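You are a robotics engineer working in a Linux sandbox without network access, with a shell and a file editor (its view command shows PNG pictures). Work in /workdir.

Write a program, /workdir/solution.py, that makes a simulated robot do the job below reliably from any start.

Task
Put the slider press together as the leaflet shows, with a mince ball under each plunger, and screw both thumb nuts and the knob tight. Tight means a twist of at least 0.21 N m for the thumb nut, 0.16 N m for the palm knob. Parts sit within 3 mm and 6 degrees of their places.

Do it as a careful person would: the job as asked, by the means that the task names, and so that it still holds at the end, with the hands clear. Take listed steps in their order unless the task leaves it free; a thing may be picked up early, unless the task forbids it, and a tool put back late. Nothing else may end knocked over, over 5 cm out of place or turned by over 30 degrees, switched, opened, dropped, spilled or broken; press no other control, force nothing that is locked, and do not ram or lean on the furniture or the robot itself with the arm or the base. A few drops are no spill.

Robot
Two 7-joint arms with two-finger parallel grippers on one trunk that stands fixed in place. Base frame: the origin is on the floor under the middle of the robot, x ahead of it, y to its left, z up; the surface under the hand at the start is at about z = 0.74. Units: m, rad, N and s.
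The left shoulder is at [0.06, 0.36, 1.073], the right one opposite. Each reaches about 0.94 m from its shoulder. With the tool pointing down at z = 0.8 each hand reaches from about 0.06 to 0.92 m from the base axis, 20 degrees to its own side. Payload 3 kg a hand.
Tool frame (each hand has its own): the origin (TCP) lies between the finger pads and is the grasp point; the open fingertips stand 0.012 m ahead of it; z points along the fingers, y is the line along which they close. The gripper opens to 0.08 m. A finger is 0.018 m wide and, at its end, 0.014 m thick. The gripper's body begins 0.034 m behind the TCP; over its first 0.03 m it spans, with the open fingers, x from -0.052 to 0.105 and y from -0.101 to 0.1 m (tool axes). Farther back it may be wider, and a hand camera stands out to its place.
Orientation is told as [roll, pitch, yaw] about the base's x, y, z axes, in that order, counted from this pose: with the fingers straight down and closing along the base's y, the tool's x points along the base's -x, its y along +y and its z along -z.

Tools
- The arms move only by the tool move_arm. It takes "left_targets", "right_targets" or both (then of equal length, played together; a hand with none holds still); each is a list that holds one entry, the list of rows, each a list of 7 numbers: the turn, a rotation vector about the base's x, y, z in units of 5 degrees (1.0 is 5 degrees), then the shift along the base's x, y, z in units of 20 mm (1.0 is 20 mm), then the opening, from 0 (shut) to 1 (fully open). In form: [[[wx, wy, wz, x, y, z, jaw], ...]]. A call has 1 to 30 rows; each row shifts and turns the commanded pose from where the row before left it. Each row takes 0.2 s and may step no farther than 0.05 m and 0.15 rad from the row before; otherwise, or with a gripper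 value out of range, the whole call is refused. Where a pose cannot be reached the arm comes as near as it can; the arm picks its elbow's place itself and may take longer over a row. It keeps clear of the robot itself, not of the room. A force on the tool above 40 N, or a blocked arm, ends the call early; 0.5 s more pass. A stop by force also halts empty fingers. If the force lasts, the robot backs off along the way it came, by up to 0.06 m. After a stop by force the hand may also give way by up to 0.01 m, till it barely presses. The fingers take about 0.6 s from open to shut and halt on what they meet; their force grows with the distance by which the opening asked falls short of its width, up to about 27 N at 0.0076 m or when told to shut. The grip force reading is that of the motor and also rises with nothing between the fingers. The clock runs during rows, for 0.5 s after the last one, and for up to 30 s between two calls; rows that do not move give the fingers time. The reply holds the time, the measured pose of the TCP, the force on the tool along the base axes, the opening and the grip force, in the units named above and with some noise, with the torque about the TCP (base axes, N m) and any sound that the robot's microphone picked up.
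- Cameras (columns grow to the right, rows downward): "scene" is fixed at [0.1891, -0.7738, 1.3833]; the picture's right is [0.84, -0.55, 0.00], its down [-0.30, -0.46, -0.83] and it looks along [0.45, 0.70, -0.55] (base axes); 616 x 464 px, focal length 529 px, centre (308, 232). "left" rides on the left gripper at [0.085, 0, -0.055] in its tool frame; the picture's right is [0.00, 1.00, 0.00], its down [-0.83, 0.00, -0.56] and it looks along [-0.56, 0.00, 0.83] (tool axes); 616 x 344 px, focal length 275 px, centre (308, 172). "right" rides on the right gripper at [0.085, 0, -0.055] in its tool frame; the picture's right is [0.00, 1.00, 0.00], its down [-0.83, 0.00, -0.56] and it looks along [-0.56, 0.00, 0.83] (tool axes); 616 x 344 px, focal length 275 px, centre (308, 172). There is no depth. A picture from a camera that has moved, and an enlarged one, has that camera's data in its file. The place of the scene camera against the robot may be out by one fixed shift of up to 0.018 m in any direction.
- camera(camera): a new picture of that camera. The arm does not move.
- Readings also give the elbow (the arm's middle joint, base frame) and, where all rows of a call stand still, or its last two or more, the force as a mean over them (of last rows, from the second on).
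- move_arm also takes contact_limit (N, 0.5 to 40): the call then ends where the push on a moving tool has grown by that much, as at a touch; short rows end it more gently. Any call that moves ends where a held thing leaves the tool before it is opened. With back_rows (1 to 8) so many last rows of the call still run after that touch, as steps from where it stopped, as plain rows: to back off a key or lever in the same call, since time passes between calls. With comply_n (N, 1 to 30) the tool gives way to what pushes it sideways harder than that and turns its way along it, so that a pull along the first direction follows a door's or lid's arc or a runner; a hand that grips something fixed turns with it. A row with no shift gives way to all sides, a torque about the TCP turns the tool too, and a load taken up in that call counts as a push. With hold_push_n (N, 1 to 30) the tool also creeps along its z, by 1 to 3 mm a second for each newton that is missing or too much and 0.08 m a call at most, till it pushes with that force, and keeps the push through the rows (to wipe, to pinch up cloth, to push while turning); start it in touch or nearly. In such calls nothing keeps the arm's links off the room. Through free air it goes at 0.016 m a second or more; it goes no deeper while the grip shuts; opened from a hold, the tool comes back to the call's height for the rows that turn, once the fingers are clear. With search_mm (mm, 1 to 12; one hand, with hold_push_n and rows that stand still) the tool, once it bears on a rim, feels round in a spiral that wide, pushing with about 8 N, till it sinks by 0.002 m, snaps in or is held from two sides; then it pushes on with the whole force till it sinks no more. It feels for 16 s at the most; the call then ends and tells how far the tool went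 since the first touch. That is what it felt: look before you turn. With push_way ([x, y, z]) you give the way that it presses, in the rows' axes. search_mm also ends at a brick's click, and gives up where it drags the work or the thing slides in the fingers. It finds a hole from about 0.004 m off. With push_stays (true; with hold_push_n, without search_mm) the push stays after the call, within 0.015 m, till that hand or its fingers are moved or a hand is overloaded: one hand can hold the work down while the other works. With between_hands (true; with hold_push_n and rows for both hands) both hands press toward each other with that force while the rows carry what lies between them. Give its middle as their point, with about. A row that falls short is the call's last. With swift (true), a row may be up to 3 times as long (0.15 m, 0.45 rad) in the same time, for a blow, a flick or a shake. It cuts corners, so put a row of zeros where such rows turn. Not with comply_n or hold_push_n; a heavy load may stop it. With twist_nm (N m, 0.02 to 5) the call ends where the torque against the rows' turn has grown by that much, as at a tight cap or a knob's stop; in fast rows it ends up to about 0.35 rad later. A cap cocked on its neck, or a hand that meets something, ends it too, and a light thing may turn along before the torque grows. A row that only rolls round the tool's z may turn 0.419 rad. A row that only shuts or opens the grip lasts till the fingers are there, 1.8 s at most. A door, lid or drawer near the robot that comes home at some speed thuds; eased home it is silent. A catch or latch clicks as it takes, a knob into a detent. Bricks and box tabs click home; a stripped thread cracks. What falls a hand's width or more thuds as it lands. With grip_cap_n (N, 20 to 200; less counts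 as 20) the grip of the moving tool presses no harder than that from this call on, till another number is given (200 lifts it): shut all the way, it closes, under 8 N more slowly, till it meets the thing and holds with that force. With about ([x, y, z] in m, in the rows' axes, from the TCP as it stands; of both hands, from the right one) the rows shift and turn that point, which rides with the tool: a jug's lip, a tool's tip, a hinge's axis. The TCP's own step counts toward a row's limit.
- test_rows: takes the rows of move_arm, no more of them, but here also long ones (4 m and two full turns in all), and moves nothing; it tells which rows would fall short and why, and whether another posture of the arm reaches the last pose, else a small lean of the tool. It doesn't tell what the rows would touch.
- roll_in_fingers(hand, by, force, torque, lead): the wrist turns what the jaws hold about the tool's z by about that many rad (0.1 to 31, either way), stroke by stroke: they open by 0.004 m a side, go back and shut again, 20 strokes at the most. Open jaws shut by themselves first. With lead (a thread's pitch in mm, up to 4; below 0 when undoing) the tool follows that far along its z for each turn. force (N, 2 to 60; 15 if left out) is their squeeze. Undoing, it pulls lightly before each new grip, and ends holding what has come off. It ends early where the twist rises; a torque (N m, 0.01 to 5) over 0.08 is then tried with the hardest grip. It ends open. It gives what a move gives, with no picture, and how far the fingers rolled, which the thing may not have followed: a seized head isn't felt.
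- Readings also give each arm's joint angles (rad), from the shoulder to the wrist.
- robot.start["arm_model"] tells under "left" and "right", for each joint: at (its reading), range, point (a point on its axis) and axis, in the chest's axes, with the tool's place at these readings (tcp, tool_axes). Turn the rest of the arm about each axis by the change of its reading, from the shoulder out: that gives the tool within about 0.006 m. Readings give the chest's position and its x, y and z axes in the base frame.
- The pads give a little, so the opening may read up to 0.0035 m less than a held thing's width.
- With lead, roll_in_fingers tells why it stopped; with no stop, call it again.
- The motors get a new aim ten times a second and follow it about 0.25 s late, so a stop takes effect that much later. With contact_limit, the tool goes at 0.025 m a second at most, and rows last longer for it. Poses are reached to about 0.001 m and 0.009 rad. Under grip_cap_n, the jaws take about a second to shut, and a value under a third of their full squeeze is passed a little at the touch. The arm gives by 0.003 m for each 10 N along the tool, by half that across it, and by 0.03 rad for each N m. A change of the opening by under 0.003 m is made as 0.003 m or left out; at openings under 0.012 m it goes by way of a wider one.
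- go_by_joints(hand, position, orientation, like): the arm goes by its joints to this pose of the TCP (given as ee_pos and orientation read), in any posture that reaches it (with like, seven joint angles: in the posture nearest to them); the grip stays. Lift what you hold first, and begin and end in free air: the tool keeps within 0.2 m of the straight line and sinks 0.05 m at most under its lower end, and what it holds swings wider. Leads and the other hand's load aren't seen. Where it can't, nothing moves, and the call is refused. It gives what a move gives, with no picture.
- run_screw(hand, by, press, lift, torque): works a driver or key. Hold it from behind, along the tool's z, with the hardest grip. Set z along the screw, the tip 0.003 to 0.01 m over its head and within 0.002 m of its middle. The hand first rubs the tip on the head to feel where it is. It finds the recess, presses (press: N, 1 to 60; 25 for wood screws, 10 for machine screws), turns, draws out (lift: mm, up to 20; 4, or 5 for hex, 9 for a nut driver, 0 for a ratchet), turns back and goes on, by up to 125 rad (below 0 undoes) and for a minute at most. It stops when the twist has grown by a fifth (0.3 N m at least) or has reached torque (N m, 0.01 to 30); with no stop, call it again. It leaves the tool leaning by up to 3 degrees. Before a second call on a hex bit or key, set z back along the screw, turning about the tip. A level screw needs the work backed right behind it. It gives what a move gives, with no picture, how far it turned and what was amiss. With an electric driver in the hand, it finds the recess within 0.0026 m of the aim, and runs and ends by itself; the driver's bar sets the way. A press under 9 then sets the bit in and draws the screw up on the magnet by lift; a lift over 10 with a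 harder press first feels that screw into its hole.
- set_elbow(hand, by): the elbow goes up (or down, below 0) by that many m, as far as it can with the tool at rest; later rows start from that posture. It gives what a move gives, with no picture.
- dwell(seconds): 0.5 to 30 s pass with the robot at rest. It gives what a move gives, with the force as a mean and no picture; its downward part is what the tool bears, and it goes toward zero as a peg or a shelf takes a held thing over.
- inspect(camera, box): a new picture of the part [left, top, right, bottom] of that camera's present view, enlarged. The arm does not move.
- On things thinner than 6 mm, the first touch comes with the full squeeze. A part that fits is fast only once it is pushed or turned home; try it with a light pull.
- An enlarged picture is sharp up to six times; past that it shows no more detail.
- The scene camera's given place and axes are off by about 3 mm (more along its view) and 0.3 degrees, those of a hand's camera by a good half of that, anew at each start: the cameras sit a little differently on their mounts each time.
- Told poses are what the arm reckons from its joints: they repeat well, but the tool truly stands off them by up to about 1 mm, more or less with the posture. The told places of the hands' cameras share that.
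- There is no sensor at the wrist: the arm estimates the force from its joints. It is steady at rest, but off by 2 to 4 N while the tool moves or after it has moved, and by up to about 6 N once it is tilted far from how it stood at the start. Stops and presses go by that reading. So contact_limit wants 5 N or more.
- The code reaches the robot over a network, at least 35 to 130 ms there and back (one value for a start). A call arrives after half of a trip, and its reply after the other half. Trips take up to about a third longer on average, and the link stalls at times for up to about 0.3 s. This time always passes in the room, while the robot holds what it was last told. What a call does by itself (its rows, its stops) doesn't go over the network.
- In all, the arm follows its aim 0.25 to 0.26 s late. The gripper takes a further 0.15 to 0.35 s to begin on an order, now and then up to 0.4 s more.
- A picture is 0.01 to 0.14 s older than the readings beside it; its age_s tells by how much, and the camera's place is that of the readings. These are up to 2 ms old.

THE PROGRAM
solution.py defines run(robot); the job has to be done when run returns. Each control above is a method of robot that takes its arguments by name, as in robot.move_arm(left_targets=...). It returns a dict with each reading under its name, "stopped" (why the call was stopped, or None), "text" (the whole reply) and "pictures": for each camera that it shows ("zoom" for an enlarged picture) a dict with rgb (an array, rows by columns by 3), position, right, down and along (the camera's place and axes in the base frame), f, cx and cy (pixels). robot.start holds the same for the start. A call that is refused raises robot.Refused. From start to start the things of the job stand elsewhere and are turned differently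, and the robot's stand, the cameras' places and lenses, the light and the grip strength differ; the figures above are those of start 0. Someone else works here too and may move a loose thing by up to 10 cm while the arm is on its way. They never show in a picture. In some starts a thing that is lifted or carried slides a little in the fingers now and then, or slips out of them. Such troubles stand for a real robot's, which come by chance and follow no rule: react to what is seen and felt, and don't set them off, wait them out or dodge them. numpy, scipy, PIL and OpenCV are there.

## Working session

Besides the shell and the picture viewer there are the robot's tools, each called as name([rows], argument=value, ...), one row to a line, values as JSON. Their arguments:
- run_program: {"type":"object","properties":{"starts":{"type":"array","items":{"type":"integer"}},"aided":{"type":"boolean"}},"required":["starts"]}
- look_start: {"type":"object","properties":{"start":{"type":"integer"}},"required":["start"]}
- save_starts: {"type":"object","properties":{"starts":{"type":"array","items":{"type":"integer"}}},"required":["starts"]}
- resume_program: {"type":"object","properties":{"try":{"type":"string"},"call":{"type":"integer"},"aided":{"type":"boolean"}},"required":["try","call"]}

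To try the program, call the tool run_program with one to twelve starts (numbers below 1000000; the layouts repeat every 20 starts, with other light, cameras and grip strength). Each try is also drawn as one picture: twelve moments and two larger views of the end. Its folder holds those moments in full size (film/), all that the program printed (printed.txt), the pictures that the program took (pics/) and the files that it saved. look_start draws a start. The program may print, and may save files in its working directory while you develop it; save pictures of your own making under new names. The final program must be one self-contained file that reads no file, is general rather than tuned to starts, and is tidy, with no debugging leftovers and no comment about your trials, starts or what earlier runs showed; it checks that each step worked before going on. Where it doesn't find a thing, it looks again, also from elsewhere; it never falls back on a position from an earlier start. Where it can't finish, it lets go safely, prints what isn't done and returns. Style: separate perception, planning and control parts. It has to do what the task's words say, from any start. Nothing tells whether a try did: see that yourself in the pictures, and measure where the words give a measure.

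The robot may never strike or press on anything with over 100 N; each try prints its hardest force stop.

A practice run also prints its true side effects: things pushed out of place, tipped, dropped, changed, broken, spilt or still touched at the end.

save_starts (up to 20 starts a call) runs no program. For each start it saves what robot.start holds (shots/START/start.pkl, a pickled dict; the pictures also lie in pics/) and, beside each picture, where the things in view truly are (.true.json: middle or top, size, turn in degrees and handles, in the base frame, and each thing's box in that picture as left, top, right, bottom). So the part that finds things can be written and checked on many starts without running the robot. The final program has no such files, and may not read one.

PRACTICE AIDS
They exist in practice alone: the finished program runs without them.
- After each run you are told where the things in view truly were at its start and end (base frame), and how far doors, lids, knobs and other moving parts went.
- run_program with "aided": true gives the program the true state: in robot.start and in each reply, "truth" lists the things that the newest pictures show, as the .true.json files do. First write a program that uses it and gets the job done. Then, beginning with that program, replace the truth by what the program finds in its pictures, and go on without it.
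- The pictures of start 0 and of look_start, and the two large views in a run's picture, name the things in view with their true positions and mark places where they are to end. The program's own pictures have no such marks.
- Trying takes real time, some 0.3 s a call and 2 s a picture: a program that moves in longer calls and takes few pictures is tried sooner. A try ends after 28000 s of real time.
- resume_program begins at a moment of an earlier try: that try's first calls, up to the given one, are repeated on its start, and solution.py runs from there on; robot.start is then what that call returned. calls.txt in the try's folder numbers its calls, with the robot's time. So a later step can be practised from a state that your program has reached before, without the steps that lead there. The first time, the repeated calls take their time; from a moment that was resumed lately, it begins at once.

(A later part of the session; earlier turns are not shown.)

```bash
cd /workdir; cat src/70_control.py src/75_looking.py src/90_job.py
```

```text
# ======================================================================================
# Control: one arm, its fingers and its camera
# ======================================================================================

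class Mishap(Exception):
    """A step went otherwise than planned; the job takes stock and goes on."""


class Link:
    """The robot, with its newest readings."""
    MOST_ROWS = 30

    def __init__(self, robot):
        self.robot, self.readings = robot, robot.start

    def call(self, name, **arguments):
        try:
            reply = getattr(self.robot, name)(**arguments)
        except self.robot.Refused as refusal:
            raise Mishap(f"{name} was refused: {refusal}") from refusal
        if any(f"{hand}_ee_pos" in reply for hand in HANDS):
            self.readings = {**self.readings, **reply}
        return reply

    def play(self, rows_by_hand, **options):
        """Runs equally long lists of rows; returns why they were stopped, or None."""
        for first in range(0, max(map(len, rows_by_hand.values())), self.MOST_ROWS):
            targets = {f"{hand}_targets": [rows[first:first + self.MOST_ROWS]] for hand, rows in rows_by_hand.items()}
            stopped = self.call("move_arm", **targets, **options).get("stopped")
            if stopped:
                return stopped
        return None


class Arm:
    """Poses of the tool are those that its camera tells, since parts are measured by that camera.

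    The joints' reckoning differs from that by an offset that changes slowly with the posture.
    """

    def __init__(self, link, hand):
        start = link.robot.start
        self.link, self.hand, self.reach = link, hand, Reach(hand)
        self.linkage = Linkage(start["arm_model"][hand], Pose(start["chest position"], np.transpose(start["chest axes"])))
        self.jaw, self.load = 1.0, None
        self.offset, self.correction, self.calibrated = Pose(), Pose(), False
        self.aim = self.reckoned
        picture = start["pictures"][hand]
        self.mount = self.reckoned.inverse() @ camera_pose(picture)
        if np.linalg.norm(self.mount.p - CAMERA_PLACE) < 5 * MM:
            self.mount.p = CAMERA_PLACE
        self.focal, self.size = picture["f"], np.array(picture["rgb"].shape[1::-1])

    def reading(self, name):
        return self.link.readings[f"{self.hand}_{name}"]

    @property
    def reckoned(self):
        axes = Rotation.from_euler("xyz", self.reading("orientation")).as_matrix()
        return Pose(self.reading("ee_pos"), axes @ TOOL_DOWN)

    @property
    def tool(self):
        return self.reckoned @ self.offset

    @property
    def gap(self):
        return self.reading("finger_gap")

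    @property
    def angles(self):
        return np.array(self.reading("joint angles"))

    def holds_load(self):
        return abs(self.gap - self.load.gap) < 5 * MM and self.reading("grasp_force") > 1.5

    def poses_through(self, corners, step, pauses=False):
        """The commanded pose, and those that lead on from it through the tool's poses."""
        poses = [self.aim]
        for corner in corners:
            corner = corner @ self.offset.inverse()
            if len(poses) == 1 or distance(poses[-1], corner) > 0.1 * MM:
                pause = poses[-1:] if pauses and len(poses) > 1 else []
                poses += pause + between(self.reach, poses[-1], corner, step)
        return poses

    def rows_through(self, corners, step):
        """move_arm's rows through the tool's poses, and where they end."""
        poses = self.poses_through(corners, step, pauses=True)
        rows = [[*(rotvec_of(b.R @ a.R.T) / (5 * DEG)).tolist(), *((b.p - a.p) / 0.02).tolist(), self.jaw]
                for a, b in zip(poses, poses[1:])]
        return rows, poses[-1]

    def arrived(self, end, stopped):
        """Notes the commanded pose after a call; tells whether the arm got there."""
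        there = not stopped and distance(self.reckoned, end) < 6 * MM
        self.aim = end if there else self.reckoned
        return there

    def run(self, corners, step, **options):
        rows, end = self.rows_through(corners, step)
        return self.arrived(end, self.link.play({self.hand: rows}, **options))

    def move(self, *corners, step=0.036):
        if not self.run(corners, step):
            raise Mishap(f"the {self.hand} arm did not get where it was sent")

    def feel_down(self, z, step=0.005):
        """Lowers the tool slowly to this height or till it touches; returns how far above it is."""
        self.run([(self.aim @ self.offset).raised(z - self.tool.p[2])], step, contact_limit=6)
        return self.tool.p[2] - z

    def line_up(self, pose, drop=0.002, arm_length=0.0, tries=4):
        """Comes onto the upright line through the pose more exactly than one move does.

        Each try makes up for half of the last one's miss, and goes a little lower to keep the
        joints moving. A miss in yaw counts as the way of a point arm_length out.
        """
        self.move(pose.raised((tries + 2) * drop), pose.raised(tries * drop), step=0.015)
        for _ in range(tries):
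            aside, turned = (pose.p - self.tool.p)[:2], wrap(tool_yaw(pose) - tool_yaw(self.tool))
            if np.hypot(np.linalg.norm(aside), arm_length * turned) < 0.5 * MM:
                break
            step = np.array([*aside / 2, -drop, 0, 0, turned / 2 * (arm_length > 0)])
            self.move((self.aim @ self.offset).twisted(step), step=0.015)

    def twist_down(self, z, axis_point):
        """Turns the tool to and fro under a light push that gives way sideways, till it is down at
        this height or sinks no more; returns how far above it is.
        """
        rows = [[0, 0, 1.5 * way, 0, 0, 0, self.jaw] for way in [1] * 3 + [-1] * 6 + [1] * 3]
        for _ in range(4):
            before = self.tool
            self.link.play({self.hand: rows}, hold_push_n=4, comply_n=1, push_way=[0, 0, -1],
                           about=[*(axis_point - before.p)[:2].tolist(), 0])
            self.aim = self.reckoned
            if self.tool.p[2] < z + 1 * MM or self.tool.p[2] > before.p[2] - 0.3 * MM:
                break
        return self.tool.p[2] - z

    def swing_elbow_for(self, corners, where=None):
        """Swings the elbow beforehand, here or in that pose, if it would stray on the way through the corners."""
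        if self.linkage.room_along(self.angles, self.poses_through(corners, 0.04)) < 0:
            if where:
                self.move(where)
            aim = self.aim
            orientation = Rotation.from_matrix(aim.R @ TOOL_DOWN).as_euler("xyz")
            for posture in self.linkage.swing_for(self.angles, self.poses_through(corners, 0.04)):
                self.link.call("go_by_joints", hand=self.hand, position=aim.p.tolist(),
                               orientation=orientation.tolist(), like=posture.tolist())
                self.aim = self.reckoned

    def travel(self, corners, then=(), opening=None):
        """Follows a route, if that and the poses that are to come after it are in reach."""
        whole = [*corners, *then]
        self.swing_elbow_for(whole, where=corners[0])
        test = self.link.call("test_rows", **{f"{self.hand}_targets": [self.rows_through(whole, 0.15)[0]]})
        if "every row is in reach" not in test["text"] or self.linkage.strays(self.angles, self.poses_through(whole, 0.04)):
            self.reach.failed.append(corners[-1])
            raise Mishap(f"the {self.hand} arm cannot follow its way")
        if opening:
            self.want_opening(opening)
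        self.move(*corners)

    def want_opening(self, opening):
        """The fingers go to this opening during the next move."""
        self.jaw = min(opening / FULL_OPENING, 1.0)

    def set_fingers(self, opening, rows=1, **options):
        self.want_opening(opening)
        self.arrived(self.aim, self.link.play({self.hand: [[0.0] * 6 + [self.jaw]] * rows}, **options))

    def shut_fingers(self, gently=False):
        """Grips with the full force, or with the least that the gripper keeps to."""
        self.set_fingers(0.0, rows=4 if gently else 1, grip_cap_n=20 if gently else 200)

    def roll(self, by, torque, lead):
        """Screws in what lies between the fingers; returns why it stopped, or None."""
        reply = self.link.call("roll_in_fingers", hand=self.hand, by=by, force=15, torque=torque, lead=lead)
        self.aim = self.reckoned
        self.want_opening(self.gap)
        return reply.get("stopped")

    def _view(self, picture):
        view = View(picture, self.hand, self.mount, self.gap, self.correction)
        self.offset = self.reckoned.inverse() @ view.tool
        return view

    def glance(self):
        return self._view(self.link.call("camera", camera=self.hand)["pictures"][self.hand])

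    def close_up(self, points, margin=0.006):
        """An enlarged picture that takes in the points."""
        local = (self.tool @ self.mount).local(points)
        depths = np.maximum(local[:, 2:], 0.02)
        pixels = np.clip(self.size / 2 + self.focal * local[:, :2] / depths, 0, self.size)
        extent = np.ptp(pixels, axis=0) + 2 * self.focal * margin / depths.mean()
        box = self.size * np.clip(np.max(extent / self.size), 1 / 6, 1)
        corner = np.clip((pixels.min(0) + pixels.max(0) - box) / 2, 0, self.size - box)
        if box[0] > 0.9 * self.size[0]:
            return self.glance()
        reply = self.link.call("inspect", camera=self.hand, box=[int(v) for v in (*corner, *(corner + box))])
        return self._view(reply["pictures"]["zoom"])


def move_both(arms, poses):
    """Moves both arms at once, each straight to its pose."""
    for arm, pose in zip(arms, poses):
        arm.swing_elbow_for([pose])
    ways = [arm.rows_through([pose], 0.04) for arm, pose in zip(arms, poses)]
    count = max(len(rows) for rows, _ in ways)
    stopped = arms[0].link.play({arm.hand: rows + [[0.0] * 6 + [arm.jaw]] * (count - len(rows))
                                 for arm, (rows, _) in zip(arms, ways)})
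    for arm, (_, end) in zip(arms, ways):
        arm.arrived(end, stopped)
    if stopped:
        raise Mishap(f"the arms were stopped: {stopped}")


# ======================================================================================
# Control: looking the table over
# ======================================================================================

def sweep(arms, variant):
    """Pictures of the whole table from both hands; each variant looks from other places."""
    ahead, aside, yaw = [(0.0, 0.0, 0.0), (0.07, -0.05, 25.0), (0.03, 0.04, -25.0)][variant % 3]
    axes, views = tool_axes(yaw * DEG, 10 * DEG), []
    for sides, xs in (((0.36, -0.12), (0.55, 0.40, 0.26)), ((0.12, -0.42), (0.26, 0.40, 0.55))):
        for x in xs:
            eyes = [np.array([x + ahead, y + aside, 1.16]) for y in sides]
            move_both(arms, [aimed_at(arm.mount, eye, 0, axes) for arm, eye in zip(arms, eyes)])
            views += [arm.glance() for arm in arms]
    move_both(arms, [arm.reach.rest for arm in arms])
    return views


def calibrate_camera(arm, base):
    """Looks at the base from several sides to find how the hand's camera sits."""
    extent = base.apply(box_corners(np.array([[-0.12, -0.05, 0], [0.12, 0.05, 0.02]])))
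    views = []
    for yaw, lean, length in ((-55, 0, 0.29), (0, 0, 0.29), (55, 0, 0.29), (0, 25, 0.29), (0, 0, 0.42)):
        pose = arm.reach.within(aimed_at(arm.mount, base.apply(BASE_TOP * UP), length, tool_axes(yaw * DEG, lean * DEG)))
        arm.swing_elbow_for([pose])
        arm.move(pose)
        views.append(arm.close_up(extent))
    arm.swing_elbow_for([arm.reach.rest])
    arm.move(arm.reach.rest)
    correction, fit = calibrate(views, BASE.body, base)
    if fit.support < 0.4:
        raise Mishap(f"the {arm.hand} camera could not be calibrated on the base")
    arm.correction, arm.calibrated = correction, True


def find_press(finder, earlier, done):
    press = press_with(done)
    found = earlier and finder.confirm(Thing(press, earlier.base)) or finder.find(press, 1)
    if not found:
        raise Mishap("the base was not found")
    return found[0].pose


def survey(arms, earlier, done, variant):
    """Looks the table over. Returns the scene, and guesses at the parts that need a closer look."""
    views, room = sweep(arms, variant), earlier and earlier.room
    if not all(arm.calibrated for arm in arms):
        base = find_press(Finder(views, room), earlier, done)
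        for arm in arms:
            if not arm.calibrated:
                calibrate_camera(arm, base)
        for view in views:
            view.camera = view.told @ arms[HANDS.index(view.hand)].correction
    finder = Finder(views, room)
    scene = Scene(finder.room, find_press(finder, earlier, done), finder.props, [], done)
    scene.loose = [same for thing in (earlier.loose if earlier else ()) for same in finder.confirm(thing)]
    lost = [kind for kind in CLEAREST_FIRST if scene.missing(kind)]
    found = [thing for kind in lost for thing in finder.find(kind, scene.missing(kind))]
    scene.loose += found
    guesses = found if earlier else []
    return scene, guesses + [guess for kind in lost if kind.round and (earlier or scene.missing(kind))
                             for guess in find_strays(finder.map, scene, kind)]


# ======================================================================================
# The job
# ======================================================================================

class Job:
    MOST_MOVES, MOST_MISHAPS_IN_A_ROW = 120, 9

    def __init__(self, robot):
        link = Link(robot)
        self.arms = [Arm(link, hand) for hand in HANDS]
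        self.steps, self.done = leaflet_steps(), []
        self.handler, self.surveys = None, 0

    def steps_left(self):
        return [left for step in self.steps if (left := [place for place in step if place not in self.done])]

    def free_hands(self):
        """Puts down what a hand still holds, and takes both hands up out of the way."""
        for arm in self.arms:
            if arm.load and arm.holds_load():
                self.handler.lift(arm)
                self.handler.put_down(arm)
            arm.load = None
            if arm.reading("grasp_force") > 1.5:
                arm.set_fingers(opening_to_leave(arm.gap))
            if self.handler:
                self.handler.send_to_rest(arm)

    def take_stock(self):
        """Looks the table over, and looks closely at each part that has turned up somewhere new."""
        self.free_hands()
        for arm in self.arms:
            arm.want_opening(FULL_OPENING)
        self.surveys += 1
        scene, guesses = survey(self.arms, self.handler and self.handler.scene, self.done, self.surveys - 1)
        self.handler = Handler(self.arms, scene)
        places = self.steps_left()[0]
        for guess in guesses + [Thing(place.kind, place.pose(scene.base)) for place in places]:
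            is_new = all(np.linalg.norm(guess.middle - thing.middle) > 0.025 for thing in scene.loose)
            if guess in scene.loose or is_new and scene.missing(guess.kind):
                self.handler.study(guess)
        for thing, place in product(scene.loose, places):
            if place.kind not in THREADS and place.holds(scene.base, thing):
                scene.loose.remove(thing)
                self.done.append(place)

    def advance(self):
        """Fits the next part, or moves one so that the work can go on."""
        handler, steps = self.handler, self.steps_left()
        planner, kind = handler.planner(), steps[0][0].kind
        if not any(thing.kind is kind for thing in handler.scene.loose):
            raise Mishap(f"no {kind.name} was found")
        if fitting := planner.begun_fitting(steps[0]):
            handler.fit(*fitting)
        elif move := planner.next_clearing() or planner.next_rescue(steps):
            handler.park(*move)
        elif fitting := planner.next_fitting(steps[0]):
            handler.fit(*fitting)
        elif move := planner.next_detour(steps[0]):
            handler.park(*move)
        else:
            for arm in self.arms:
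                arm.reach.failed.clear()
            raise Mishap(f"no hand can bring a {kind.name} to its place")

    def work(self):
        mishaps, in_doubt = 0, True
        for _ in range(self.MOST_MOVES):
            if not self.steps_left() or mishaps >= self.MOST_MISHAPS_IN_A_ROW:
                return
            filled = len(self.done)
            try:
                (self.take_stock if in_doubt else self.advance)()
                in_doubt = False
            except Mishap as mishap:
                print(f"Looking again: {mishap}.")
                mishaps, in_doubt = mishaps + 1, True
            if len(self.done) > filled:
                mishaps = 0


def run(robot):
    job = Job(robot)
    job.work()
    try:
        job.free_hands()
    except Mishap as mishap:
        print(f"The hands are not at rest: {mishap}.")
    missing = [f"{len(step)} x {step[0].kind.name}" for step in job.steps_left()]
    print("Not fitted: " + ", ".join(missing) if missing else "The press is put together.")
```

```bash
cd /workdir; cat src/80_handling.py
```

```text
# ======================================================================================
# Control: taking a part, putting it down and fitting it
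# ======================================================================================

def has_come_tight(why, twist):
    """Whether a roll stopped at this twist, or at nearly as much where the fingers can give no more."""
    slipped_at = re.search(r"too hard.* at about ([\d.]+) N m", str(why))
    return "torque asked for" in str(why) or bool(slipped_at and float(slipped_at[1]) > 0.75 * twist)


class Handler:
    """Handles parts with one hand at a time, and keeps the scene up to date with that."""

    def __init__(self, arms, scene):
        self.arms, self.scene = arms, scene

    def planner(self):
        return Planner(self.scene, [arm.reach for arm in self.arms])

    def send_to_rest(self, arm):
        if distance(arm.tool, arm.reach.rest) > 0.02:
            corners = route(arm.reach, Obstacles(self.scene), arm.tool, arm.reach.rest, arm.gap, arm.load)
            arm.swing_elbow_for(corners, where=corners[0])
            arm.move(*corners)

    def travel(self, arm, goal, then=(), opening=None):
        """Sends the other hand to rest, and this one over everything to the goal."""
        for other in self.arms:
            if other is not arm:
                self.send_to_rest(other)
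        gap = max(arm.gap, opening or 0)
        arm.travel(route(arm.reach, Obstacles(self.scene), arm.tool, goal, gap, arm.load), then, opening)

    def look_from(self, arm, spots, *clouds, then=(), opening=None, margin=0.012):
        """Close pictures of the clouds from the tool's poses, lifted as far as they need be."""
        obstacles, gap = Obstacles(self.scene), opening or arm.gap

        def is_clear(tool):
            room = arm.load and obstacles.load_clearance(arm.load.carried(tool))
            return min(obstacles.hand_clearance(arm.reach, tool, gap), 1 if room is None else room) > 0.008

        spots = [spot for spot in spots if arm.reach.slack(spot) > 0] or spots[:1]
        rise = next((rise for rise in np.arange(0, 0.16, 0.01)
                     if len(spots) == 1 or all(is_clear(spot.raised(rise)) for spot in spots)), 0.16)
        self.travel(arm, spots[0].raised(rise), then, opening)
        views = []
        for spot in spots:
            if views:
                arm.move(spot.raised(rise), step=0.025)
            views += [arm.close_up(points, margin) for points in clouds]
        return [view.behind(arm.load.carried(view.tool)) if arm.load else view for view in views]

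    def study(self, guess):
        """Looks from three sides at a part whose pose is in doubt; the scene gets what is really there."""
        scene = self.scene
        scene.loose = scene.without(guess).loose + [guess]
        arm, (spots, _) = max(((arm, viewpoints(scene, arm.reach, arm.mount, guess)) for arm in self.arms),
                              key=lambda option: option[1][1])
        if spots and distance(arm.tool, spots[-1]) < distance(arm.tool, spots[0]):
            spots.reverse()
        views, size = [], np.ptp(guess.kind.body.cloud, axis=0).max() / 2 + 0.02
        try:
            for spot in spots:
                self.travel(arm, spot, opening=FULL_OPENING)
                views.append(arm.close_up(guess.middle + size * np.vstack([np.eye(3), -np.eye(3)])))
        finally:
            scene.loose = scene.without(guess).loose
        if thing := identify(views, scene, guess):
            scene.loose.append(thing)
        return thing

    def refit(self, thing, views, grasp, reach, spins=1):
        """Measures a thing anew; returns the grasp moved along with it."""
        around = self.scene.neighbours(thing)
        lift = (0.2 if thing.kind is BALL else 1.2) * MM
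        fit = fit_part([view.among(around) for view in views], thing, reach, lift, spins)
        if fit.support < (0.25 if thing.kind is BALL else 0.4):
            self.scene.loose = self.scene.without(thing).loose
            raise Mishap(f"the {thing.kind.name} is not where it was")
        motion, thing.pose = motion_between(thing.kind, thing.pose, fit.pose), fit.pose
        return motion @ grasp

    def arm_for(self, way):
        return self.arms[HANDS.index(way.reach.hand)]

    def take(self, way):
        """Closes the fingers on the thing."""
        arm, thing, kind = self.arm_for(way), way.thing, way.thing.kind
        thing.pose = way.pose
        top = max(thing.cloud()[:, 2].max(), way.grasp.p[2])
        hover = way.grasp.at_height(top + 0.05)
        spots = either_side(hover, 0.03) if kind is SPRING else [hover]
        views = self.look_from(arm, spots, thing.cloud(), then=[way.grasp], opening=way.opening, margin=0.015)
        grasp = self.refit(thing, views, way.grasp, 8 * MM, spins=12)
        arm.move(grasp.at_height(arm.tool.p[2]), grasp.at_height(top + 0.02), step=0.02)
        if arm.feel_down(grasp.p[2]) > 3 * MM:
            arm.reach.failed.append(grasp)
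            raise Mishap(f"the hand met something beside the {kind.name}")
        grasp = self.refit(thing, views + [arm.close_up(thing.cloud())], grasp, 4 * MM)
        if distance(arm.tool, grasp, 0.02) > 1.3 * MM:
            arm.line_up(grasp, drop=0, tries=1)
        self.scene.loose = self.scene.without(thing).loose
        self.grip(arm, way)

    def grip(self, arm, way):
        thing, kind, only_pinched = way.thing, way.thing.kind, way.load.only_pinched
        arm.shut_fingers(gently=kind is BALL)
        least = 8 * MM if only_pinched else way.width - (8 if kind is BALL else 4.5) * MM
        if not least < arm.gap < way.width + 3 * MM or arm.reading("grasp_force") < 3:
            raise Mishap(f"the fingers did not close on the {kind.name}")
        if only_pinched:
            arm.load = Load(kind, arm.tool.inverse() @ thing.pose, arm.gap, up=thing.pose.R[2])
            return
        view = arm.close_up(thing.cloud())
        grip = view.tool.inverse() @ thing.pose
        grip = grip.shifted([0, -grip.apply(kind.height / 2 * UP)[1], 0]) if kind is BALL else fit_held(
            view, kind, grip, may_have_slid=False).pose
        arm.load = Load(kind, grip, arm.gap, fit_held(view, kind, grip, may_have_slid=False))

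    def lift(self, arm, by=0.02):
        """Lifts the part; one that is stuck fast is given up, lest the press come along."""
        if not arm.run([arm.tool.raised(by)], 0.005, contact_limit=12):
            kind, arm.load = arm.load.kind, None
            raise Mishap(f"the {kind.name} did not come up with the hand")

    def watch_load(self, arm):
        """Checks that the part is still in the fingers, and follows it where it has slid."""
        load = arm.load
        for _ in range(3):
            if not arm.holds_load():
                raise Mishap(f"the {load.kind.name} slipped out of the fingers")
            if not load.follow(arm.close_up(load.carried(arm.tool).cloud(), margin=0.01)):
                return

    def let_go(self, arm):
        """Opens the fingers and lifts them off the part; returns the part as it was left."""
        load, arm.load = arm.load, None
        thing = load.carried(arm.tool)
        arm.set_fingers(opening_to_leave(load.gap))
        arm.move(arm.tool.at_height(max(thing.cloud()[:, 2].max(), arm.tool.p[2]) + 0.035), step=0.015)
        return thing

    def put_down(self, arm, wanted=None):
        """Leaves the part on the table, on the wanted spot if it can."""
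        load = arm.load
        plan = self.planner().putting_down(arm.reach, load, arm.tool, wanted)
        if not plan:
            raise Mishap(f"there is no room to put the {load.kind.name} down")
        spot, stance = plan
        pose = stance @ load.grip
        self.travel(arm, stance.raised(0.025), then=[stance])
        self.watch_load(arm)
        arm.move(load.tool_for(pose.raised(0.015)), step=0.01)
        short = arm.feel_down(load.tool_for(pose).p[2] - (0 if load.kind is BALL else 1 * MM), step=0.003)
        if short > (13 if load.only_pinched else 6) * MM:
            arm.reach.failed.append(stance)
            raise Mishap(f"something is in the way of the {load.kind.name}")
        thing = self.let_go(arm)
        if pose.tilt < 1 * DEG and lean_of(stance) < 20 * DEG and not load.only_pinched:
            self.scene.loose.append(thing)
            self.refit(thing, [arm.close_up(thing.cloud(), margin=0.015)], stance, 8 * MM, spins=12)
        elif not self.study(spot.holding(load.kind)):
            raise Mishap(f"the {load.kind.name} did not stay where it was put")

    def park(self, way, spot):
        self.take(way)
        self.lift(self.arm_for(way))
        self.put_down(self.arm_for(way), spot)

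    def locate(self, arm, place, tool, then=()):
        """Measures from close by what the part has to be lined up with; returns the pictures."""
        scene, wide = self.scene, place.mouth < 0.1
        body, extent = landmark(place, scene.base)
        spots = [tool.raised(0.04), tool] if wide else either_side(tool, 0.035)
        own = {BALL: RING, PLUNGER: RING, KNOB: BAR}.get(place.kind)
        around = [thing for thing in scene.fitted()
                  if thing.kind is not own or np.linalg.norm((thing.pose.p - place.pose(scene.base).p)[:2]) > 0.02]
        views = self.look_from(arm, spots, extent, then=then, margin=0.008)
        fit = fit_landmark([view.among(around) for view in views], body, scene.base)
        if fit.support < 0.35:
            raise Mishap(f"the place for the {place.kind.name} is not where it was")
        scene.base = fit.pose
        return views

    def locate_posts(self, arm):
        """Measures the base by the tops of both posts."""
        scene = self.scene
        across = scene.base.yaw + np.pi / 2
        middle = Pose(scene.base.apply((BASE.height + 0.075) * UP), tool_axes(wrap(across, np.pi)))
        tops = [scene.base.apply(box_corners(np.array([[x - 0.02, -0.02, 0.125], [x + 0.02, 0.02, BASE.height]])))
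                for x in (-POST_X, POST_X)]
        views = self.look_from(arm, either_side(middle, 0.05), *tops, margin=0.004)
        fit = fit_landmark([view.among(scene.fitted()) for view in views], POSTS, scene.base)
        if fit.support < 0.35:
            raise Mishap("the posts are not where they were")
        scene.base = fit.pose

    def centre_bar(self, arm, place):
        """Shifts the end of the bar, which lies loosely, till the post stands in the middle of its hole."""
        scene, opening = self.scene, opening_to_take(BAR.width)
        for _ in range(3):
            tools = [scene.base @ Pose([place.x, 0, BAR_FOOT + BAR.hold], tool_axes(yaw)) for yaw in (0, np.pi)]
            tools = [tool for tool in tools if arm.reach.slack(tool) > 0 and not arm.reach.has_failed_near(tool)]
            if not tools:
                return
            tool = scene.base.inverse() @ min(tools, key=lambda tool: abs(arm.reach.twist(tool)))
            arm.want_opening(opening)
            views = self.locate(arm, place, (scene.base @ tool).raised(0.06), then=[scene.base @ tool])
            along, across = hole_offset(views, scene.base, place)
            if max(abs(along), abs(across)) < 1.2 * MM:
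                return
            tool = scene.base @ tool
            arm.move(tool.at_height(arm.tool.p[2]), step=0.02)
            arm.line_up(tool.shifted(along * scene.base.R[:, 0]).raised(0.004))
            if arm.feel_down(tool.p[2]) > 3 * MM:
                raise Mishap("the hand met something beside the press bar")
            arm.shut_fingers()
            if abs(along) > 1 * MM:
                arm.line_up(tool, drop=0, tries=2)
            arm.set_fingers(opening)

    def insert(self, arm, place):
        """Brings the part to its place and lowers it till it is home."""
        scene, load, kind = self.scene, arm.load, place.kind
        stance, _ = self.planner().stance(arm.reach, load, place.pose(scene.base, place.release_height(load.grip)))
        if stance is None:
            raise Mishap(f"there is no room to fit the {kind.name}")
        spin = (scene.base.inverse() @ stance @ load.grip).yaw

        def tool_at(height, nudge=(0, 0)):
            return load.tool_for(place.pose(scene.base, height, spin).shifted([*nudge, 0]))

        for attempt, nudge in enumerate(np.array([(0, 0), (0, 0), (1, 0), (-1, 0), (0, 1), (0, -1)]) * 1.2 * MM):
            if kind is BAR:
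                self.travel(arm, tool_at(place.mouth + 0.017), then=[stance])
            elif attempt < 2:
                self.locate(arm, place, tool_at(place.mouth + 0.022), then=[stance])
            self.watch_load(arm)
            arm.line_up(tool_at(place.mouth + 0.003, nudge))
            if kind is BAR and arm.feel_down(tool_at(place.stop + 0.018).p[2]) < 2.5 * MM:
                arm.line_up(tool_at(place.stop + 0.002), arm_length=POST_X)
            short = self.lower(arm, place)
            if short < 2.5 * MM:
                return
            self.lift(arm, tool_at(place.mouth + 0.017).p[2] - arm.tool.p[2])
            if kind is BUSH and attempt and 11 * MM < short < 15 * MM:
                break
        raise Mishap(f"the {kind.name} does not go into its place")

    def lower(self, arm, place):
        """Lowers the part into its place; returns how far it stays short of it."""
        load = arm.load
        end = load.tool_for(place.pose(self.scene.base, place.release_height(load.grip),
                                       (self.scene.base.inverse() @ arm.tool @ load.grip).yaw)).p[2]
        short = arm.feel_down(end) if arm.tool.p[2] > end else 0
        if place.kind in TWISTED_IN and short > 2.5 * MM and arm.holds_load() and lean_of(arm.tool) < 8 * DEG:
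            short = arm.twist_down(end, load.carried(arm.tool).middle)
        return short

    def screw_tight(self, arm, place):
        """Turns the nut or knob that stands on its thread till it is tight, and lets go of it."""
        kind, load, arm.load = place.kind, arm.load, None
        pitch, twist = THREADS[kind]
        foot = load.carried(arm.tool).pose.p[2]
        centred = Pose(place.pose(self.scene.base).p, tool_axes(tool_yaw(arm.tool))).at_height(foot + kind.hold)
        if distance(arm.tool, centred, 0.02) > 1.2 * MM:
            arm.set_fingers(opening_to_leave(kind.width))
            arm.line_up(centred, drop=0)
        why = None
        for _ in range(4):
            why = why or arm.roll(31, twist, pitch)
        if not has_come_tight(why, twist):
            raise Mishap(f"the {kind.name} did not come tight")
        arm.move(arm.tool.at_height(foot + kind.height + 0.035), step=0.015)

    def seated(self, arm, place, spin):
        """Whether a picture shows the part in its place."""
        scene, kind = self.scene, place.kind
        thing = Thing(kind, place.pose(scene.base, spin=spin))
        view = arm.close_up(thing.cloud(), margin=0.008).among(scene.neighbours(thing))
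        if kind is BALL:
            return shows_mince(view, thing.pose.apply(kind.height * UP))
        fit = fit_part([view], thing, 5 * MM, spins=12, tilt=3 * DEG)
        return fit.support > 0.35 and place.holds(scene.base, Thing(kind, fit.pose))

    def fit(self, way, place):
        arm, kind = self.arm_for(way), place.kind
        begun = kind in THREADS and place.has_on_its_axis(self.scene.base, way.thing)
        if kind is BAR:
            self.locate_posts(arm)
        elif kind is BUSH:
            self.centre_bar(arm, place)
        self.take(way)
        if not begun:
            self.lift(arm)
            self.insert(arm, place)
        elif self.lower(arm, place) > 2.5 * MM:
            raise Mishap(f"the {kind.name} does not go onto its thread")
        spin = (self.scene.base.inverse() @ arm.tool @ arm.load.grip).yaw
        if kind in THREADS:
            self.screw_tight(arm, place)
        else:
            self.let_go(arm)
        if not self.seated(arm, place, spin):
            raise Mishap(f"the {kind.name} does not sit in its place")
        self.scene.done.append(place)
```

```bash
cd /workdir; cat src/58_measuring.py src/59_strays.py; cat dev/pl2.py dev/trace.py
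```

```text
# ======================================================================================
# Perception: what is known of the table, of the press and of a part in the fingers
# ======================================================================================

@dataclass
class Scene:
    """The base's pose, the things that stand about, and the places that are filled."""
    room: Room
    base: Pose
    props: list
    loose: list
    done: list

    def fitted(self):
        return [Thing(place.kind, place.pose(self.base)) for place in self.done]

    def things(self):
        leaflet = [Thing(LEAFLET, self.room.leaflet @ LEAFLET_LEANING)] if self.room.leaflet else []
        return [Thing(BASE, self.base)] + leaflet + self.props + self.loose + self.fitted()

    def neighbours(self, thing):
        """What may hide the thing from a camera close by."""
        return [other for other in self.things() if other is not thing
                and (not other.kind.round or np.linalg.norm(other.middle - thing.middle) < 0.17)]

    def missing(self, kind):
        return PARTS[kind] - sum(entry.kind is kind for entry in self.loose + self.done)

    def is_on_press(self, thing):
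        return bool(np.all(np.abs(self.base.local(thing.cloud())[:, :2]) < [0.158, 0.048], 1).any())

    def without(self, thing):
        return replace(self, loose=[other for other in self.loose if other is not thing])


def press_with(places):
    """The base and the parts on it as one thing, but for the springs, whose spin is not known."""
    members = [(shape, offset + [place.x, 0, place.foot]) for place in places if place.kind is not SPRING
               for shape, offset in place.kind.body.members]
    return replace(BASE, body=Body(BASE.body.members + members))


def motion_between(kind, before, after):
    """The motion that takes a part from one pose to another, without a round part's spin."""
    R = shortest_turn(before.axis, after.axis) if kind.round else after.R @ before.R.T
    return Pose(after.p - R @ before.p, R)


@dataclass
class Load:
    """A part in the fingers: its pose in the tool's frame, and how the camera saw it there.

    A part that is only pinched may have turned in the fingers. It is left the way up it was taken;
    up is that direction in its own frame.
    """
    kind: Kind
    grip: Pose
    gap: float
    seen: Fit = None
    up: np.ndarray = None

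    @property
    def only_pinched(self):
        return self.up is not None

    def carried(self, tool):
        return Thing(self.kind, tool @ self.grip)

    def tool_for(self, pose):
        return pose @ self.grip.inverse()

    def follow(self, view):
        """Takes over a slide that the picture shows; tells whether there was one."""
        if self.only_pinched:
            return False
        fit = fit_held(view, self.kind, self.seen.pose, may_have_slid=False)
        shift = distance(motion_between(self.kind, self.seen.pose, fit.pose) @ self.grip, self.grip, 0.02)
        if shift < (3 if self.kind is BALL else 0.7) * MM and fit.support > 0.75 * self.seen.support:
            return False
        fit = fit_held(view, self.kind, self.seen.pose)
        self.grip, self.seen = motion_between(self.kind, self.seen.pose, fit.pose) @ self.grip, fit
        return True


def fit_held(view, kind, grip, may_have_slid=True):
    """The fit of a held part, with its pose in the tool's frame.

    One picture tells the part's distance and pitch less well, so they are only fitted for a slide.
    """
    tool = view.tool
    pose = tool @ grip
    sight = unit(Thing(kind, pose).middle - view.eye)
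    across = tool.R[:, 1]
    free = [([*np.cross(across, sight), 0, 0, 0], 0.05), ([*across, 0, 0, 0], 0.05),
            (turning(tool.R[:, 0], tool.p, pose), 1 * DEG)]
    if may_have_slid:
        free += [([*sight, 0, 0, 0], 3 * MM), (turning(across, tool.p, pose), 5 * DEG)]
    if kind is SPRING:
        free.append((turning(pose.axis, pose.p, pose), 0.3))
    if kind is BAR:
        free.append((turning(tool.axis, tool.p, pose), 1 * DEG))
    fit = fit_body([view], kind.body, pose, *zip(*free), reach=(5 if may_have_slid else 2.5) * MM)
    return replace(fit, pose=tool.inverse() @ fit.pose)


def landmark(place, base):
    """What a part is lined up with: its shapes on the base, and the corners of what to look at."""
    if place.kind in (DISC, RING):
        body, extent = BASE.body, [[-50, -50, 16], [50, 50, 20]]
    elif place.kind in (BALL, PLUNGER):
        body, extent = RING.body.shifted([place.x, 0, BASE_TOP]), [[-30, -30, 50], [30, 30, 84]]
    elif place.kind is KNOB:
        body, extent = BAR.body.shifted([0, 0, BAR_FOOT]), [[-25, -20, 125], [25, 20, 142]]
    else:
        body, extent = alone(POST).shifted([place.x, 0, BASE_TOP]), [[-15, -15, 110], [15, 15, 155]]
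    return body, base.apply(box_corners(np.array(extent) * MM) + [place.x, 0, 0])


def fit_landmark(views, body, base):
    """Where the base would stand, going by these shapes on it alone."""
    twists = np.eye(6)[[0, 1, 2, 5] if np.ptp(body.cloud[:, 0]) > 2 * POST_X else [0, 1, 2]]
    return fit_body(views, body, base, twists, [0.05, 0.05, 0.5 * MM, 2 * DEG][:len(twists)], 6 * MM)


def hole_offset(views, base, place):
    """How far the bar's hole lies from the post at the place, along the bar and across it."""
    post = Thing(replace(BASE, body=POSTS), base)
    hole = base @ Pose([place.x, 0, BAR_FOOT])
    fit = fit_body([view.among([post]) for view in views], BAR.body.shifted([-place.x, 0, 0]), hole,
                   np.eye(6)[[0, 1, 2, 5]], [0.05, 0.05, 1 * MM, 1 * DEG], 5 * MM)
    return hole.local(fit.pose.p)[:2] * (fit.support > 0.35)


def shows_mince(view, point):
    """Whether the picture has the colour of mince round the point."""
    pixel, depth = view.project(point)
    half = int(5 * MM * view.f / depth)
    u, v = np.round(pixel).astype(int)
    patch = view.rgb[max(v - half, 0):v + half + 1, max(u - half, 0):u + half + 1].reshape(-1, 3).astype(float)
    return len(patch) > 0 and np.mean(patch[:, 0] > 1.3 * patch[:, 2] + 4) > 0.6


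# ======================================================================================
# Perception: parts that have fallen, and may lie anyhow
# ======================================================================================

PALE = ("white", "steel")


def find_strays(table_map, scene, kind):
    """Guesses at where a missing part lies: patches of its colour that nothing known accounts for."""
    alike = PALE if kind.colour in PALE else (kind.colour,)
    table_map = table_map.behind([thing for thing in scene.things() if thing.kind.colour in alike])
    over_press = np.all(np.abs((table_map.xy - scene.base.p[:2]) @ scene.base.R[:2, :2]) < [0.17, 0.06], -1)
    area = scene.room.is_open(table_map.xy, 0.035) & (np.linalg.norm(table_map.xy, axis=-1) < FARTHEST)
    heights, radius = (kind.girth / 2, 0.045, 0.07, 0.1, 0.14), (kind.girth + kind.height) / 5
    cue = "busy" if kind is SPRING else kind.colour
    scores = np.array([table_map.ring_mean(table_map.layer(cue, height) * area, 0, radius / MM) for height in heights])
    scores[1:] *= over_press
    peaks = table_map.peaks(scores.max(0), 0.15, 0.06, scene.missing(kind) + 2)
    return [Thing(kind, Pose([*place, TABLE_Z + heights[scores[(..., *cell)].argmax()] - kind.height / 2]))
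            for place, _, cell in peaks]


def poses_at(kind, xy, floor, tilts):
    """Poses on a floor in these tilts (in degrees), in so many directions that one of them is near enough to fit."""
    size = np.hypot(kind.girth, kind.height) / 2
    for tilt in np.multiply(tilts, DEG):
        whole = np.pi if kind.reversible and abs(tilt - np.pi / 2) < 1 * DEG else 2 * np.pi
        for yaw in np.linspace(0, whole, max(1, int(whole * np.sin(tilt) * size / 0.006)), endpoint=False):
            yield kind.laid(xy, tilt, yaw, floor)


def fit_loose(views, kind, pose, reach):
    """Fits a part that may be tilted any way."""
    middle = Thing(kind, pose).middle
    free = [*zip(SLIDE_AND_LIFT, (0.05, 0.05, 3 * MM))]
    if kind is not BALL:
        free += [(turning(axis, middle, pose), 0.2) for axis in pose.R.T[:2 if kind.round and kind is not SPRING else 3]]
    return fit_body(views, kind.body, pose, *zip(*free), reach)


def merit_of(fit):
    return (fit.support - 0.3) * fit.count


def best_fit(views, kind, poses):
    """The best fit from any of the poses. Each picture judges it by itself, as they may disagree a little."""
    fits = [fit_loose(views, kind, pose, 14 * MM) for pose in poses]
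    for spins in (8 if kind is SPRING else 1, 1):
        fits = [fit_loose(views, kind, fit.pose @ upright(0, 0, 0, 2 * np.pi * k / spins), 5 * MM)
                for fit in sorted(fits, key=merit_of)[-6:] for k in range(spins)]
    best = max(fits, key=merit_of)
    singly = [fit_body([view], kind.body, best.pose, reach=1.5 * MM) for view in views]
    return replace(best, support=sum(fit.support * fit.count for fit in singly) / max(best.count, 1))


def colour_share(views, colour, points):
    """How many of the points have this colour in the pictures that show them."""
    hits = []
    for view in views:
        pixels = view.project(points)[0]
        pixels = np.round(pixels[view.shows(pixels) & view.unhidden(points)]).astype(int)
        hits += list(Colours(view).layers[colour][pixels[:, 1], pixels[:, 0]])
    return np.mean(hits) if hits else 0.0


def identify(views, scene, guess):
    """The part that the pictures show near the guess, in whatever pose it has; or None.

    The tilts in which it rests by itself are tried first, then those in which it may lean on something.
    """
    kind, xy = guess.kind, guess.middle[:2]
    views = [view.among(scene.neighbours(guess)) for view in views]

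    def has_its_colour(thing, least):
        inner = thing.middle + 0.7 * (thing.cloud() - thing.middle)
        return kind.colour == "steel" or colour_share(views, kind.colour, inner) > least

    if not has_its_colour(guess, 0.05):
        return None
    points = np.vstack([thing.cloud() for thing in scene.things()])
    under = points[(np.linalg.norm(points[:, :2] - xy, axis=1) < 0.012) & (points[:, 2] < guess.middle[2] + 0.015)]
    floors = {TABLE_Z, under[:, 2].max(initial=TABLE_Z)}
    most = 0 if kind in (BALL, BAR) else 90 if kind.reversible else 180
    poses = [guess.pose]
    for tilts in (np.unique(kind.rests[:most + 1]) if most else [], np.arange(12, most, 15)):
        fit = best_fit(views, kind, poses + [pose for floor in floors for pose in poses_at(kind, xy, floor, tilts)])
        poses = [fit.pose]
        if fit.support > 0.55:
            break
    thing = Thing(kind, kind.reversed(fit.pose) if kind.reversible and fit.pose.axis[2] < 0 else fit.pose)
    if thing.pose.tilt < 4 * DEG:
        thing.pose = upright(*(thing.middle - kind.height / 2 * UP), thing.pose.yaw)
    return thing if fit.support > 0.4 and fit.count > 100 and has_its_colour(thing, 0.5) else None
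# offline planning test on a run's survey:  pl2.py RUN:START[:k] ...
from fits import *
import time
K={k.name:k for k in list(PARTS)+[PLATE,STAND]}
def scene_of(tag):
    r,s,*k=tag.split(':'); fn=f'/tmp/scene_{r}_{s}_{k[0] if k else 0}.pkl'; steps=leaflet_steps()
    if not os.path.exists(fn):
        S=loadfits(f'{r}:{s}')['surveys'][int(k[0]) if k else 0]
        F=Finder([toview(v) for v in S['views']]); del S['views']
        pickle.dump((F.room,[(p.kind.name,p.pose) for p in F.props],S),open(fn,'wb'))
    room,props,S=pickle.load(open(fn,'rb'))
    done=[p for st in steps for p in st if (p.kind.name,p.x) in S['done']]
    return Scene(room,Pose(*S['base']),[Thing(K[n],p) for n,p in props],[Thing(K[n],Pose(p,R)) for n,p,R in S['loose']],done),steps
def play(sc,steps,upto=99):
    R=[Reach(h) for h in HANDS]; t0=time.time(); out=[]; tmax=0
    for step in steps[:upto]:
        for n in range(12):
            places=[p for p in step if p not in sc.done]
            if not places: break
            t1=time.time()
            P=Planner(sc,R); tag='CLEAR'; mv=P.next_clearing(); f=None
            if not mv: tag='RESCUE'; mv=P.next_rescue([places]+steps[steps.index(step)+1:])
            if not mv:
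                f=P.next_fitting(places); tag='DETOUR'
                if not f: mv=P.next_detour(places)
            tmax=max(tmax,time.time()-t1)
            if f:
                w,p=f; tool,room=P.stance(w.reach,w.load,p.pose(sc.base,p.release_height(w.load.grip)),w.thing)
                pm=[x.merit for x in P.ways_to_take(w.thing) if x.grasp is w.grasp][0]; lean=lean_of(w.grasp)/DEG
                out.append(f"{p.kind.name.split()[-1][:3]}{w.reach.hand[0].upper()}"+(f"({pm/MM:.0f},{room/MM:.1f})" if pm<.006 or room<(.0015 if p.kind in (BALL,SPRING) else .003) else '')+(f"^{lean:.0f}" if lean>5 else '')); sc.loose.remove(w.thing); sc.done.append(p)
            elif mv:
                w,spot=mv; pose=spot.holding(w.thing.kind).pose
                out.append(f"[{tag} {w.thing.kind.name.split()[-1]} {w.reach.hand[0]} lean{lean_of(w.grasp)/DEG:.0f} {w.thing.pose.p[:2].round(2)}t{w.thing.pose.tilt/DEG:.0f}->{pose.p[:2].round(2)}t{w.releases[spot.rest]}/{spot.rest}]"); w.thing.pose=pose
            else: out.append(f'STUCK {places[0].kind.name} {[t.pose.p.round(2) for t in sc.loose if t.kind is places[0].kind]}'); sc.done+=places; sc.loose=[t for t in sc.loose if t.kind is not places[0].kind]; break
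    return ' '.join(out)+' t%.0f/%.1f'%(time.time()-t0,tmax)
if __name__=='__main__':
    for tag in sys.argv[1:]:
        sc,steps=scene_of(tag); print(tag,sc.base.p,play(sc,steps),flush=True)


# ---- dev tracing (not part of the final program) ----
import pickle, traceback, re, time
np.set_printoptions(precision=1, suppress=True, linewidth=200)
_T = dict(n=0, clock=0, views=[], fits=[], truth={}, surveys=[], studies=[])
_log = open('trace.txt', 'w')
def T(*a): print('[%d %.0f]' % (_T['n'], _T['clock']), *a, file=_log, flush=True)
def _mm(v): return np.asarray(v) / MM
def _sh(t): return t.kind.name.split()[-1]
_call = Link.call
def _spy_call(self, name, **k):
    r = _call(self, name, **k); _T['n'] += 1; _T['clock'] = r.get('clock', _T['clock'])
    _T['text'] = ' | '.join(l for l in r['text'].split('\n') if not re.match(r'(left|right)_|chest|clock|stopped', l))[:300]
    if r.get('truth'): _T['truth'] = r['truth']
    if 'left_elbow' in r: _T['ey'] = max(_T.get('ey', 0), r['left_elbow'][1])
    h = k.get('hand') or ('left' if 'left_targets' in k else 'right')
    heard = [l for l in r['text'].split('\n') if l.startswith('heard')]
    why = re.sub(r'; the commanded pose.*', '', r.get('stopped') or '').replace('the force on the tool changed by as much as was asked', 'TOUCH')
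    if name == 'move_arm' and (why or heard or 'contact_limit' in k or (len(k[h + '_targets'][0]) == 1 and not any(k[h + '_targets'][0][0][:6]))) or name in ('roll_in_fingers', 'dwell', 'go_by_joints'):
        T('   ', name[:4], h[0], _mm(r[h + '_ee_pos']) - [0, 0, 740], 'F', np.array(r[h + '_ft_force']), 'Tz%.2f' % r[h + '_ft_torque'][2], 'gap%.1f gf%.0f' % (r[h + '_finger_gap'] / MM, r[h + '_grasp_force']), why, *heard,
          *[l for l in r['text'].split('\n') if l.startswith(('fingers', 'strokes'))])
    if name == 'test_rows' and 'every row is in reach' not in r['text']: T('    TEST', r['text'][:400].replace('\n', ' | '))
    return r
Link.call = _spy_call
_fb = fit_body
def fit_body(views, body, pose, *a, **k):
    f = _fb(views, body, pose, *a, **k); f.dbg = (views, body, pose); return f
def _note(tag, f, name, pose=None):
    if not _T.get('on') or not f.dbg[0]: return
    views, body, start = f.dbg; pose = pose or f.pose; Rt = views[-1].tool.R
    T('    fit#%d' % len(_T['fits']), tag, name, 'sup%.2f n%d' % (f.support, f.count), 'd', _mm((pose.p - start.p) @ Rt), 'rot', rotvec_of(shortest_turn(start.axis, pose.axis) if 'spring' in name else pose.R @ start.R.T) @ Rt / DEG)
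    _T['fits'].append(dict(name=tag + ' ' + name, call=_T['n'], start=(start.p, start.R), end=(pose.p, pose.R), views=[_keep(v) for v in views],
                           pts=[(lambda p: p[v.unhidden(p)])(pose.apply(body.visible_edges(pose.local(v.eye))[0])).astype(np.float32) for v in views]))
def replace(o, _r=replace, **k):
    n = _r(o, **k)
    if hasattr(o, 'dbg'): n.dbg = o.dbg
    return n
_fp, _fh, _fl = fit_part, fit_held, fit_landmark
def fit_part(v, t, *a, **k): f = _fp(v, t, *a, **k); _note('part', f, _sh(t)); return f
def fit_held(v, kind, *a, **k): f = _fh(v, kind, *a, **k); _note('held', f, kind.name.split()[-1], v.tool @ f.pose); return f
def fit_landmark(*a, **k): f = _fl(*a, **k); _note('mark', f, ''); return f
def _pack(v): return dict(jpg=cv2.imencode('.jpg', v.rgb, [cv2.IMWRITE_JPEG_QUALITY, 95])[1], cam=(v.camera.p, v.camera.R), f=v.f, centre=v.centre, tool=(v.tool.p, v.tool.R), hand=v.hand, cov=np.packbits(v.covered), call=_T['n'])
def _keep(v):
    for i, (r, _) in enumerate(_T['views']):
        if r is v.rgb: return i
    _T['views'].append((v.rgb, _pack(v)))
    return len(_T['views']) - 1
def _wrap(cls, name, before=None, after=None):
    old = getattr(cls, name) if cls else globals()[name]
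    def new(*a, **k):
        if before: before(*a, **k)
        r = old(*a, **k)
        if after: after(r, *a, **k)
        return r
    setattr(cls, name, new) if cls else globals().update({name: new})
def _sv(r, arms, room, done, *a, **k):
    _T['on'] = True; s, guesses = r
    miss = {q.name.split()[-1]: n - sum(t.kind is q for t in s.loose + s.fitted()) for q, n in PARTS.items()}
    T('SURVEY base', _mm(s.base.p), '%.1f' % (s.base.yaw / DEG), 'missing', {a: b for a, b in miss.items() if b}, [(_sh(t), _mm(t.middle), round(t.pose.tilt / DEG)) for t in s.loose if t.pose.tilt > .1], 'guesses', [(_sh(t), _mm(t.middle).round().astype(int).tolist()) for t in guesses])
    _T['surveys'].append(dict(views=[_pack(v) for v in _T['sweep']], truth=_T['sweep_truth'], done=[(p.kind.name, p.x) for p in done], loose=[(t.kind.name, t.pose.p, t.pose.R) for t in s.loose], base=(s.base.p, s.base.R)))
_wrap(None, 'survey', lambda *a, **k: _T.update(on=False, sweep_truth=[]), _sv)
_wrap(None, 'sweep', None, lambda r, *a, **k: _T.update(sweep=r))
_wrap(Arm, 'glance', None, lambda r, *a: _T.get('on') or _T['sweep_truth'].extend(_T['truth']))
def _true(name, p):
    c = [t for t in _T['truth'] if t['name'].split()[-1] == name.split()[-1]]
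    if not c: return ''
    t = min(c, key=lambda t: np.linalg.norm(t['centre'] - p)); return 'true-%s tilt%s' % (_mm(t['centre'] - p), t['tilt'])
_wrap(Handler, 'take', lambda h, w: T('TAKE', _sh(w.thing), w.reach.hand, _mm(w.pose.p), 'yaw%.0f lean%.0f tilt%.0f' % (tool_yaw(w.grasp) / DEG, lean_of(w.grasp) / DEG, w.pose.tilt / DEG)))
_wrap(Handler, 'insert', lambda h, arm, p: T('INSERT', _sh(p), p.x))
_wrap(Handler, 'put_down', lambda h, arm, p=None: T('PUTDOWN', _sh(arm.load), p and (_mm(p.xy), p.rest)))
_wrap(Handler, 'seated', None, lambda r, h, arm, p, t: T('    SEATED' if r else '    ASTRAY', _sh(p), _true(p.kind.name, Thing(p.kind, p.pose(h.scene.base)).middle)))
_wrap(Handler, 'study', lambda h, g: T('STUDY', _sh(g), _mm(g.middle)), lambda r, h, g: T('    STUDIED', r and (_mm(r.middle), round(r.pose.tilt / DEG), _true(r.kind.name, r.middle))))
_wrap(None, 'identify', None, lambda r, views, sc, g: _T['studies'].append(dict(kind=g.kind.name, guess=(g.pose.p, g.pose.R), views=[_pack(v) for v in views], out=r and (r.pose.p, r.pose.R), call=_T['n'])))
_wrap(None, 'best_fit', None, lambda r, *a: T('    best sup%.2f n%d tilt%.0f' % (r.support, r.count, r.pose.tilt / DEG)))
_wrap(None, 'hole_offset', None, lambda r, *a: T('    hole', _mm(r)))
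_wrap(Linkage, 'swing_for', None, lambda r, *a: T('    SWING', len(r)))
_wrap(Arm, 'arrived', None, lambda r, a, end, stopped: r or stopped or T('    SHORT', a.hand, _mm(a.reckoned.p - end.p), 'q', np.array(a.reading('joint angles')), _T['text']))
_wrap(Load, 'follow', None, lambda r, l, f: r and T('    SLID', _mm(l.grip.p), 'tilt%.1f' % (180 - l.grip.tilt / DEG)))
_wrap(Arm, 'line_up', lambda *a, **k: _T.update(n0=_T['n']), lambda r, a, pose, **k: T('    lineup', _T['n'] - _T['n0'], _mm(a.tool.p - pose.p), rotvec_of(a.tool.R @ pose.R.T) / DEG, 'yaw%.0f' % (tool_yaw(pose) / DEG)))
_wrap(Arm, 'feel_down', lambda a, *x, **k: _T.update(p0=a.tool.p), lambda r, a, *x, **k: T('    feel short%.1f drift' % (r / MM), _mm(a.tool.p - _T['p0'])))
_wrap(Arm, 'twist_down', None, lambda r, a, *x, **k: T('    twist short%.1f' % (r / MM)))
_init = Mishap.__init__
def _mis(self, *a): T('MISHAP', *a); _init(self, *a)
Mishap.__init__ = _mis
_run = run
def run(robot):
    try: _run(robot)
    except Exception: T(traceback.format_exc()); print('CRASH', traceback.format_exc()[-300:])
    finally:
        T('END elbow', _T.get('ey')); pickle.dump(dict(views=[v for _, v in _T['views']], fits=_T['fits'], surveys=_T['surveys'], studies=_T['studies']), open('fits.pkl', 'wb'))
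```

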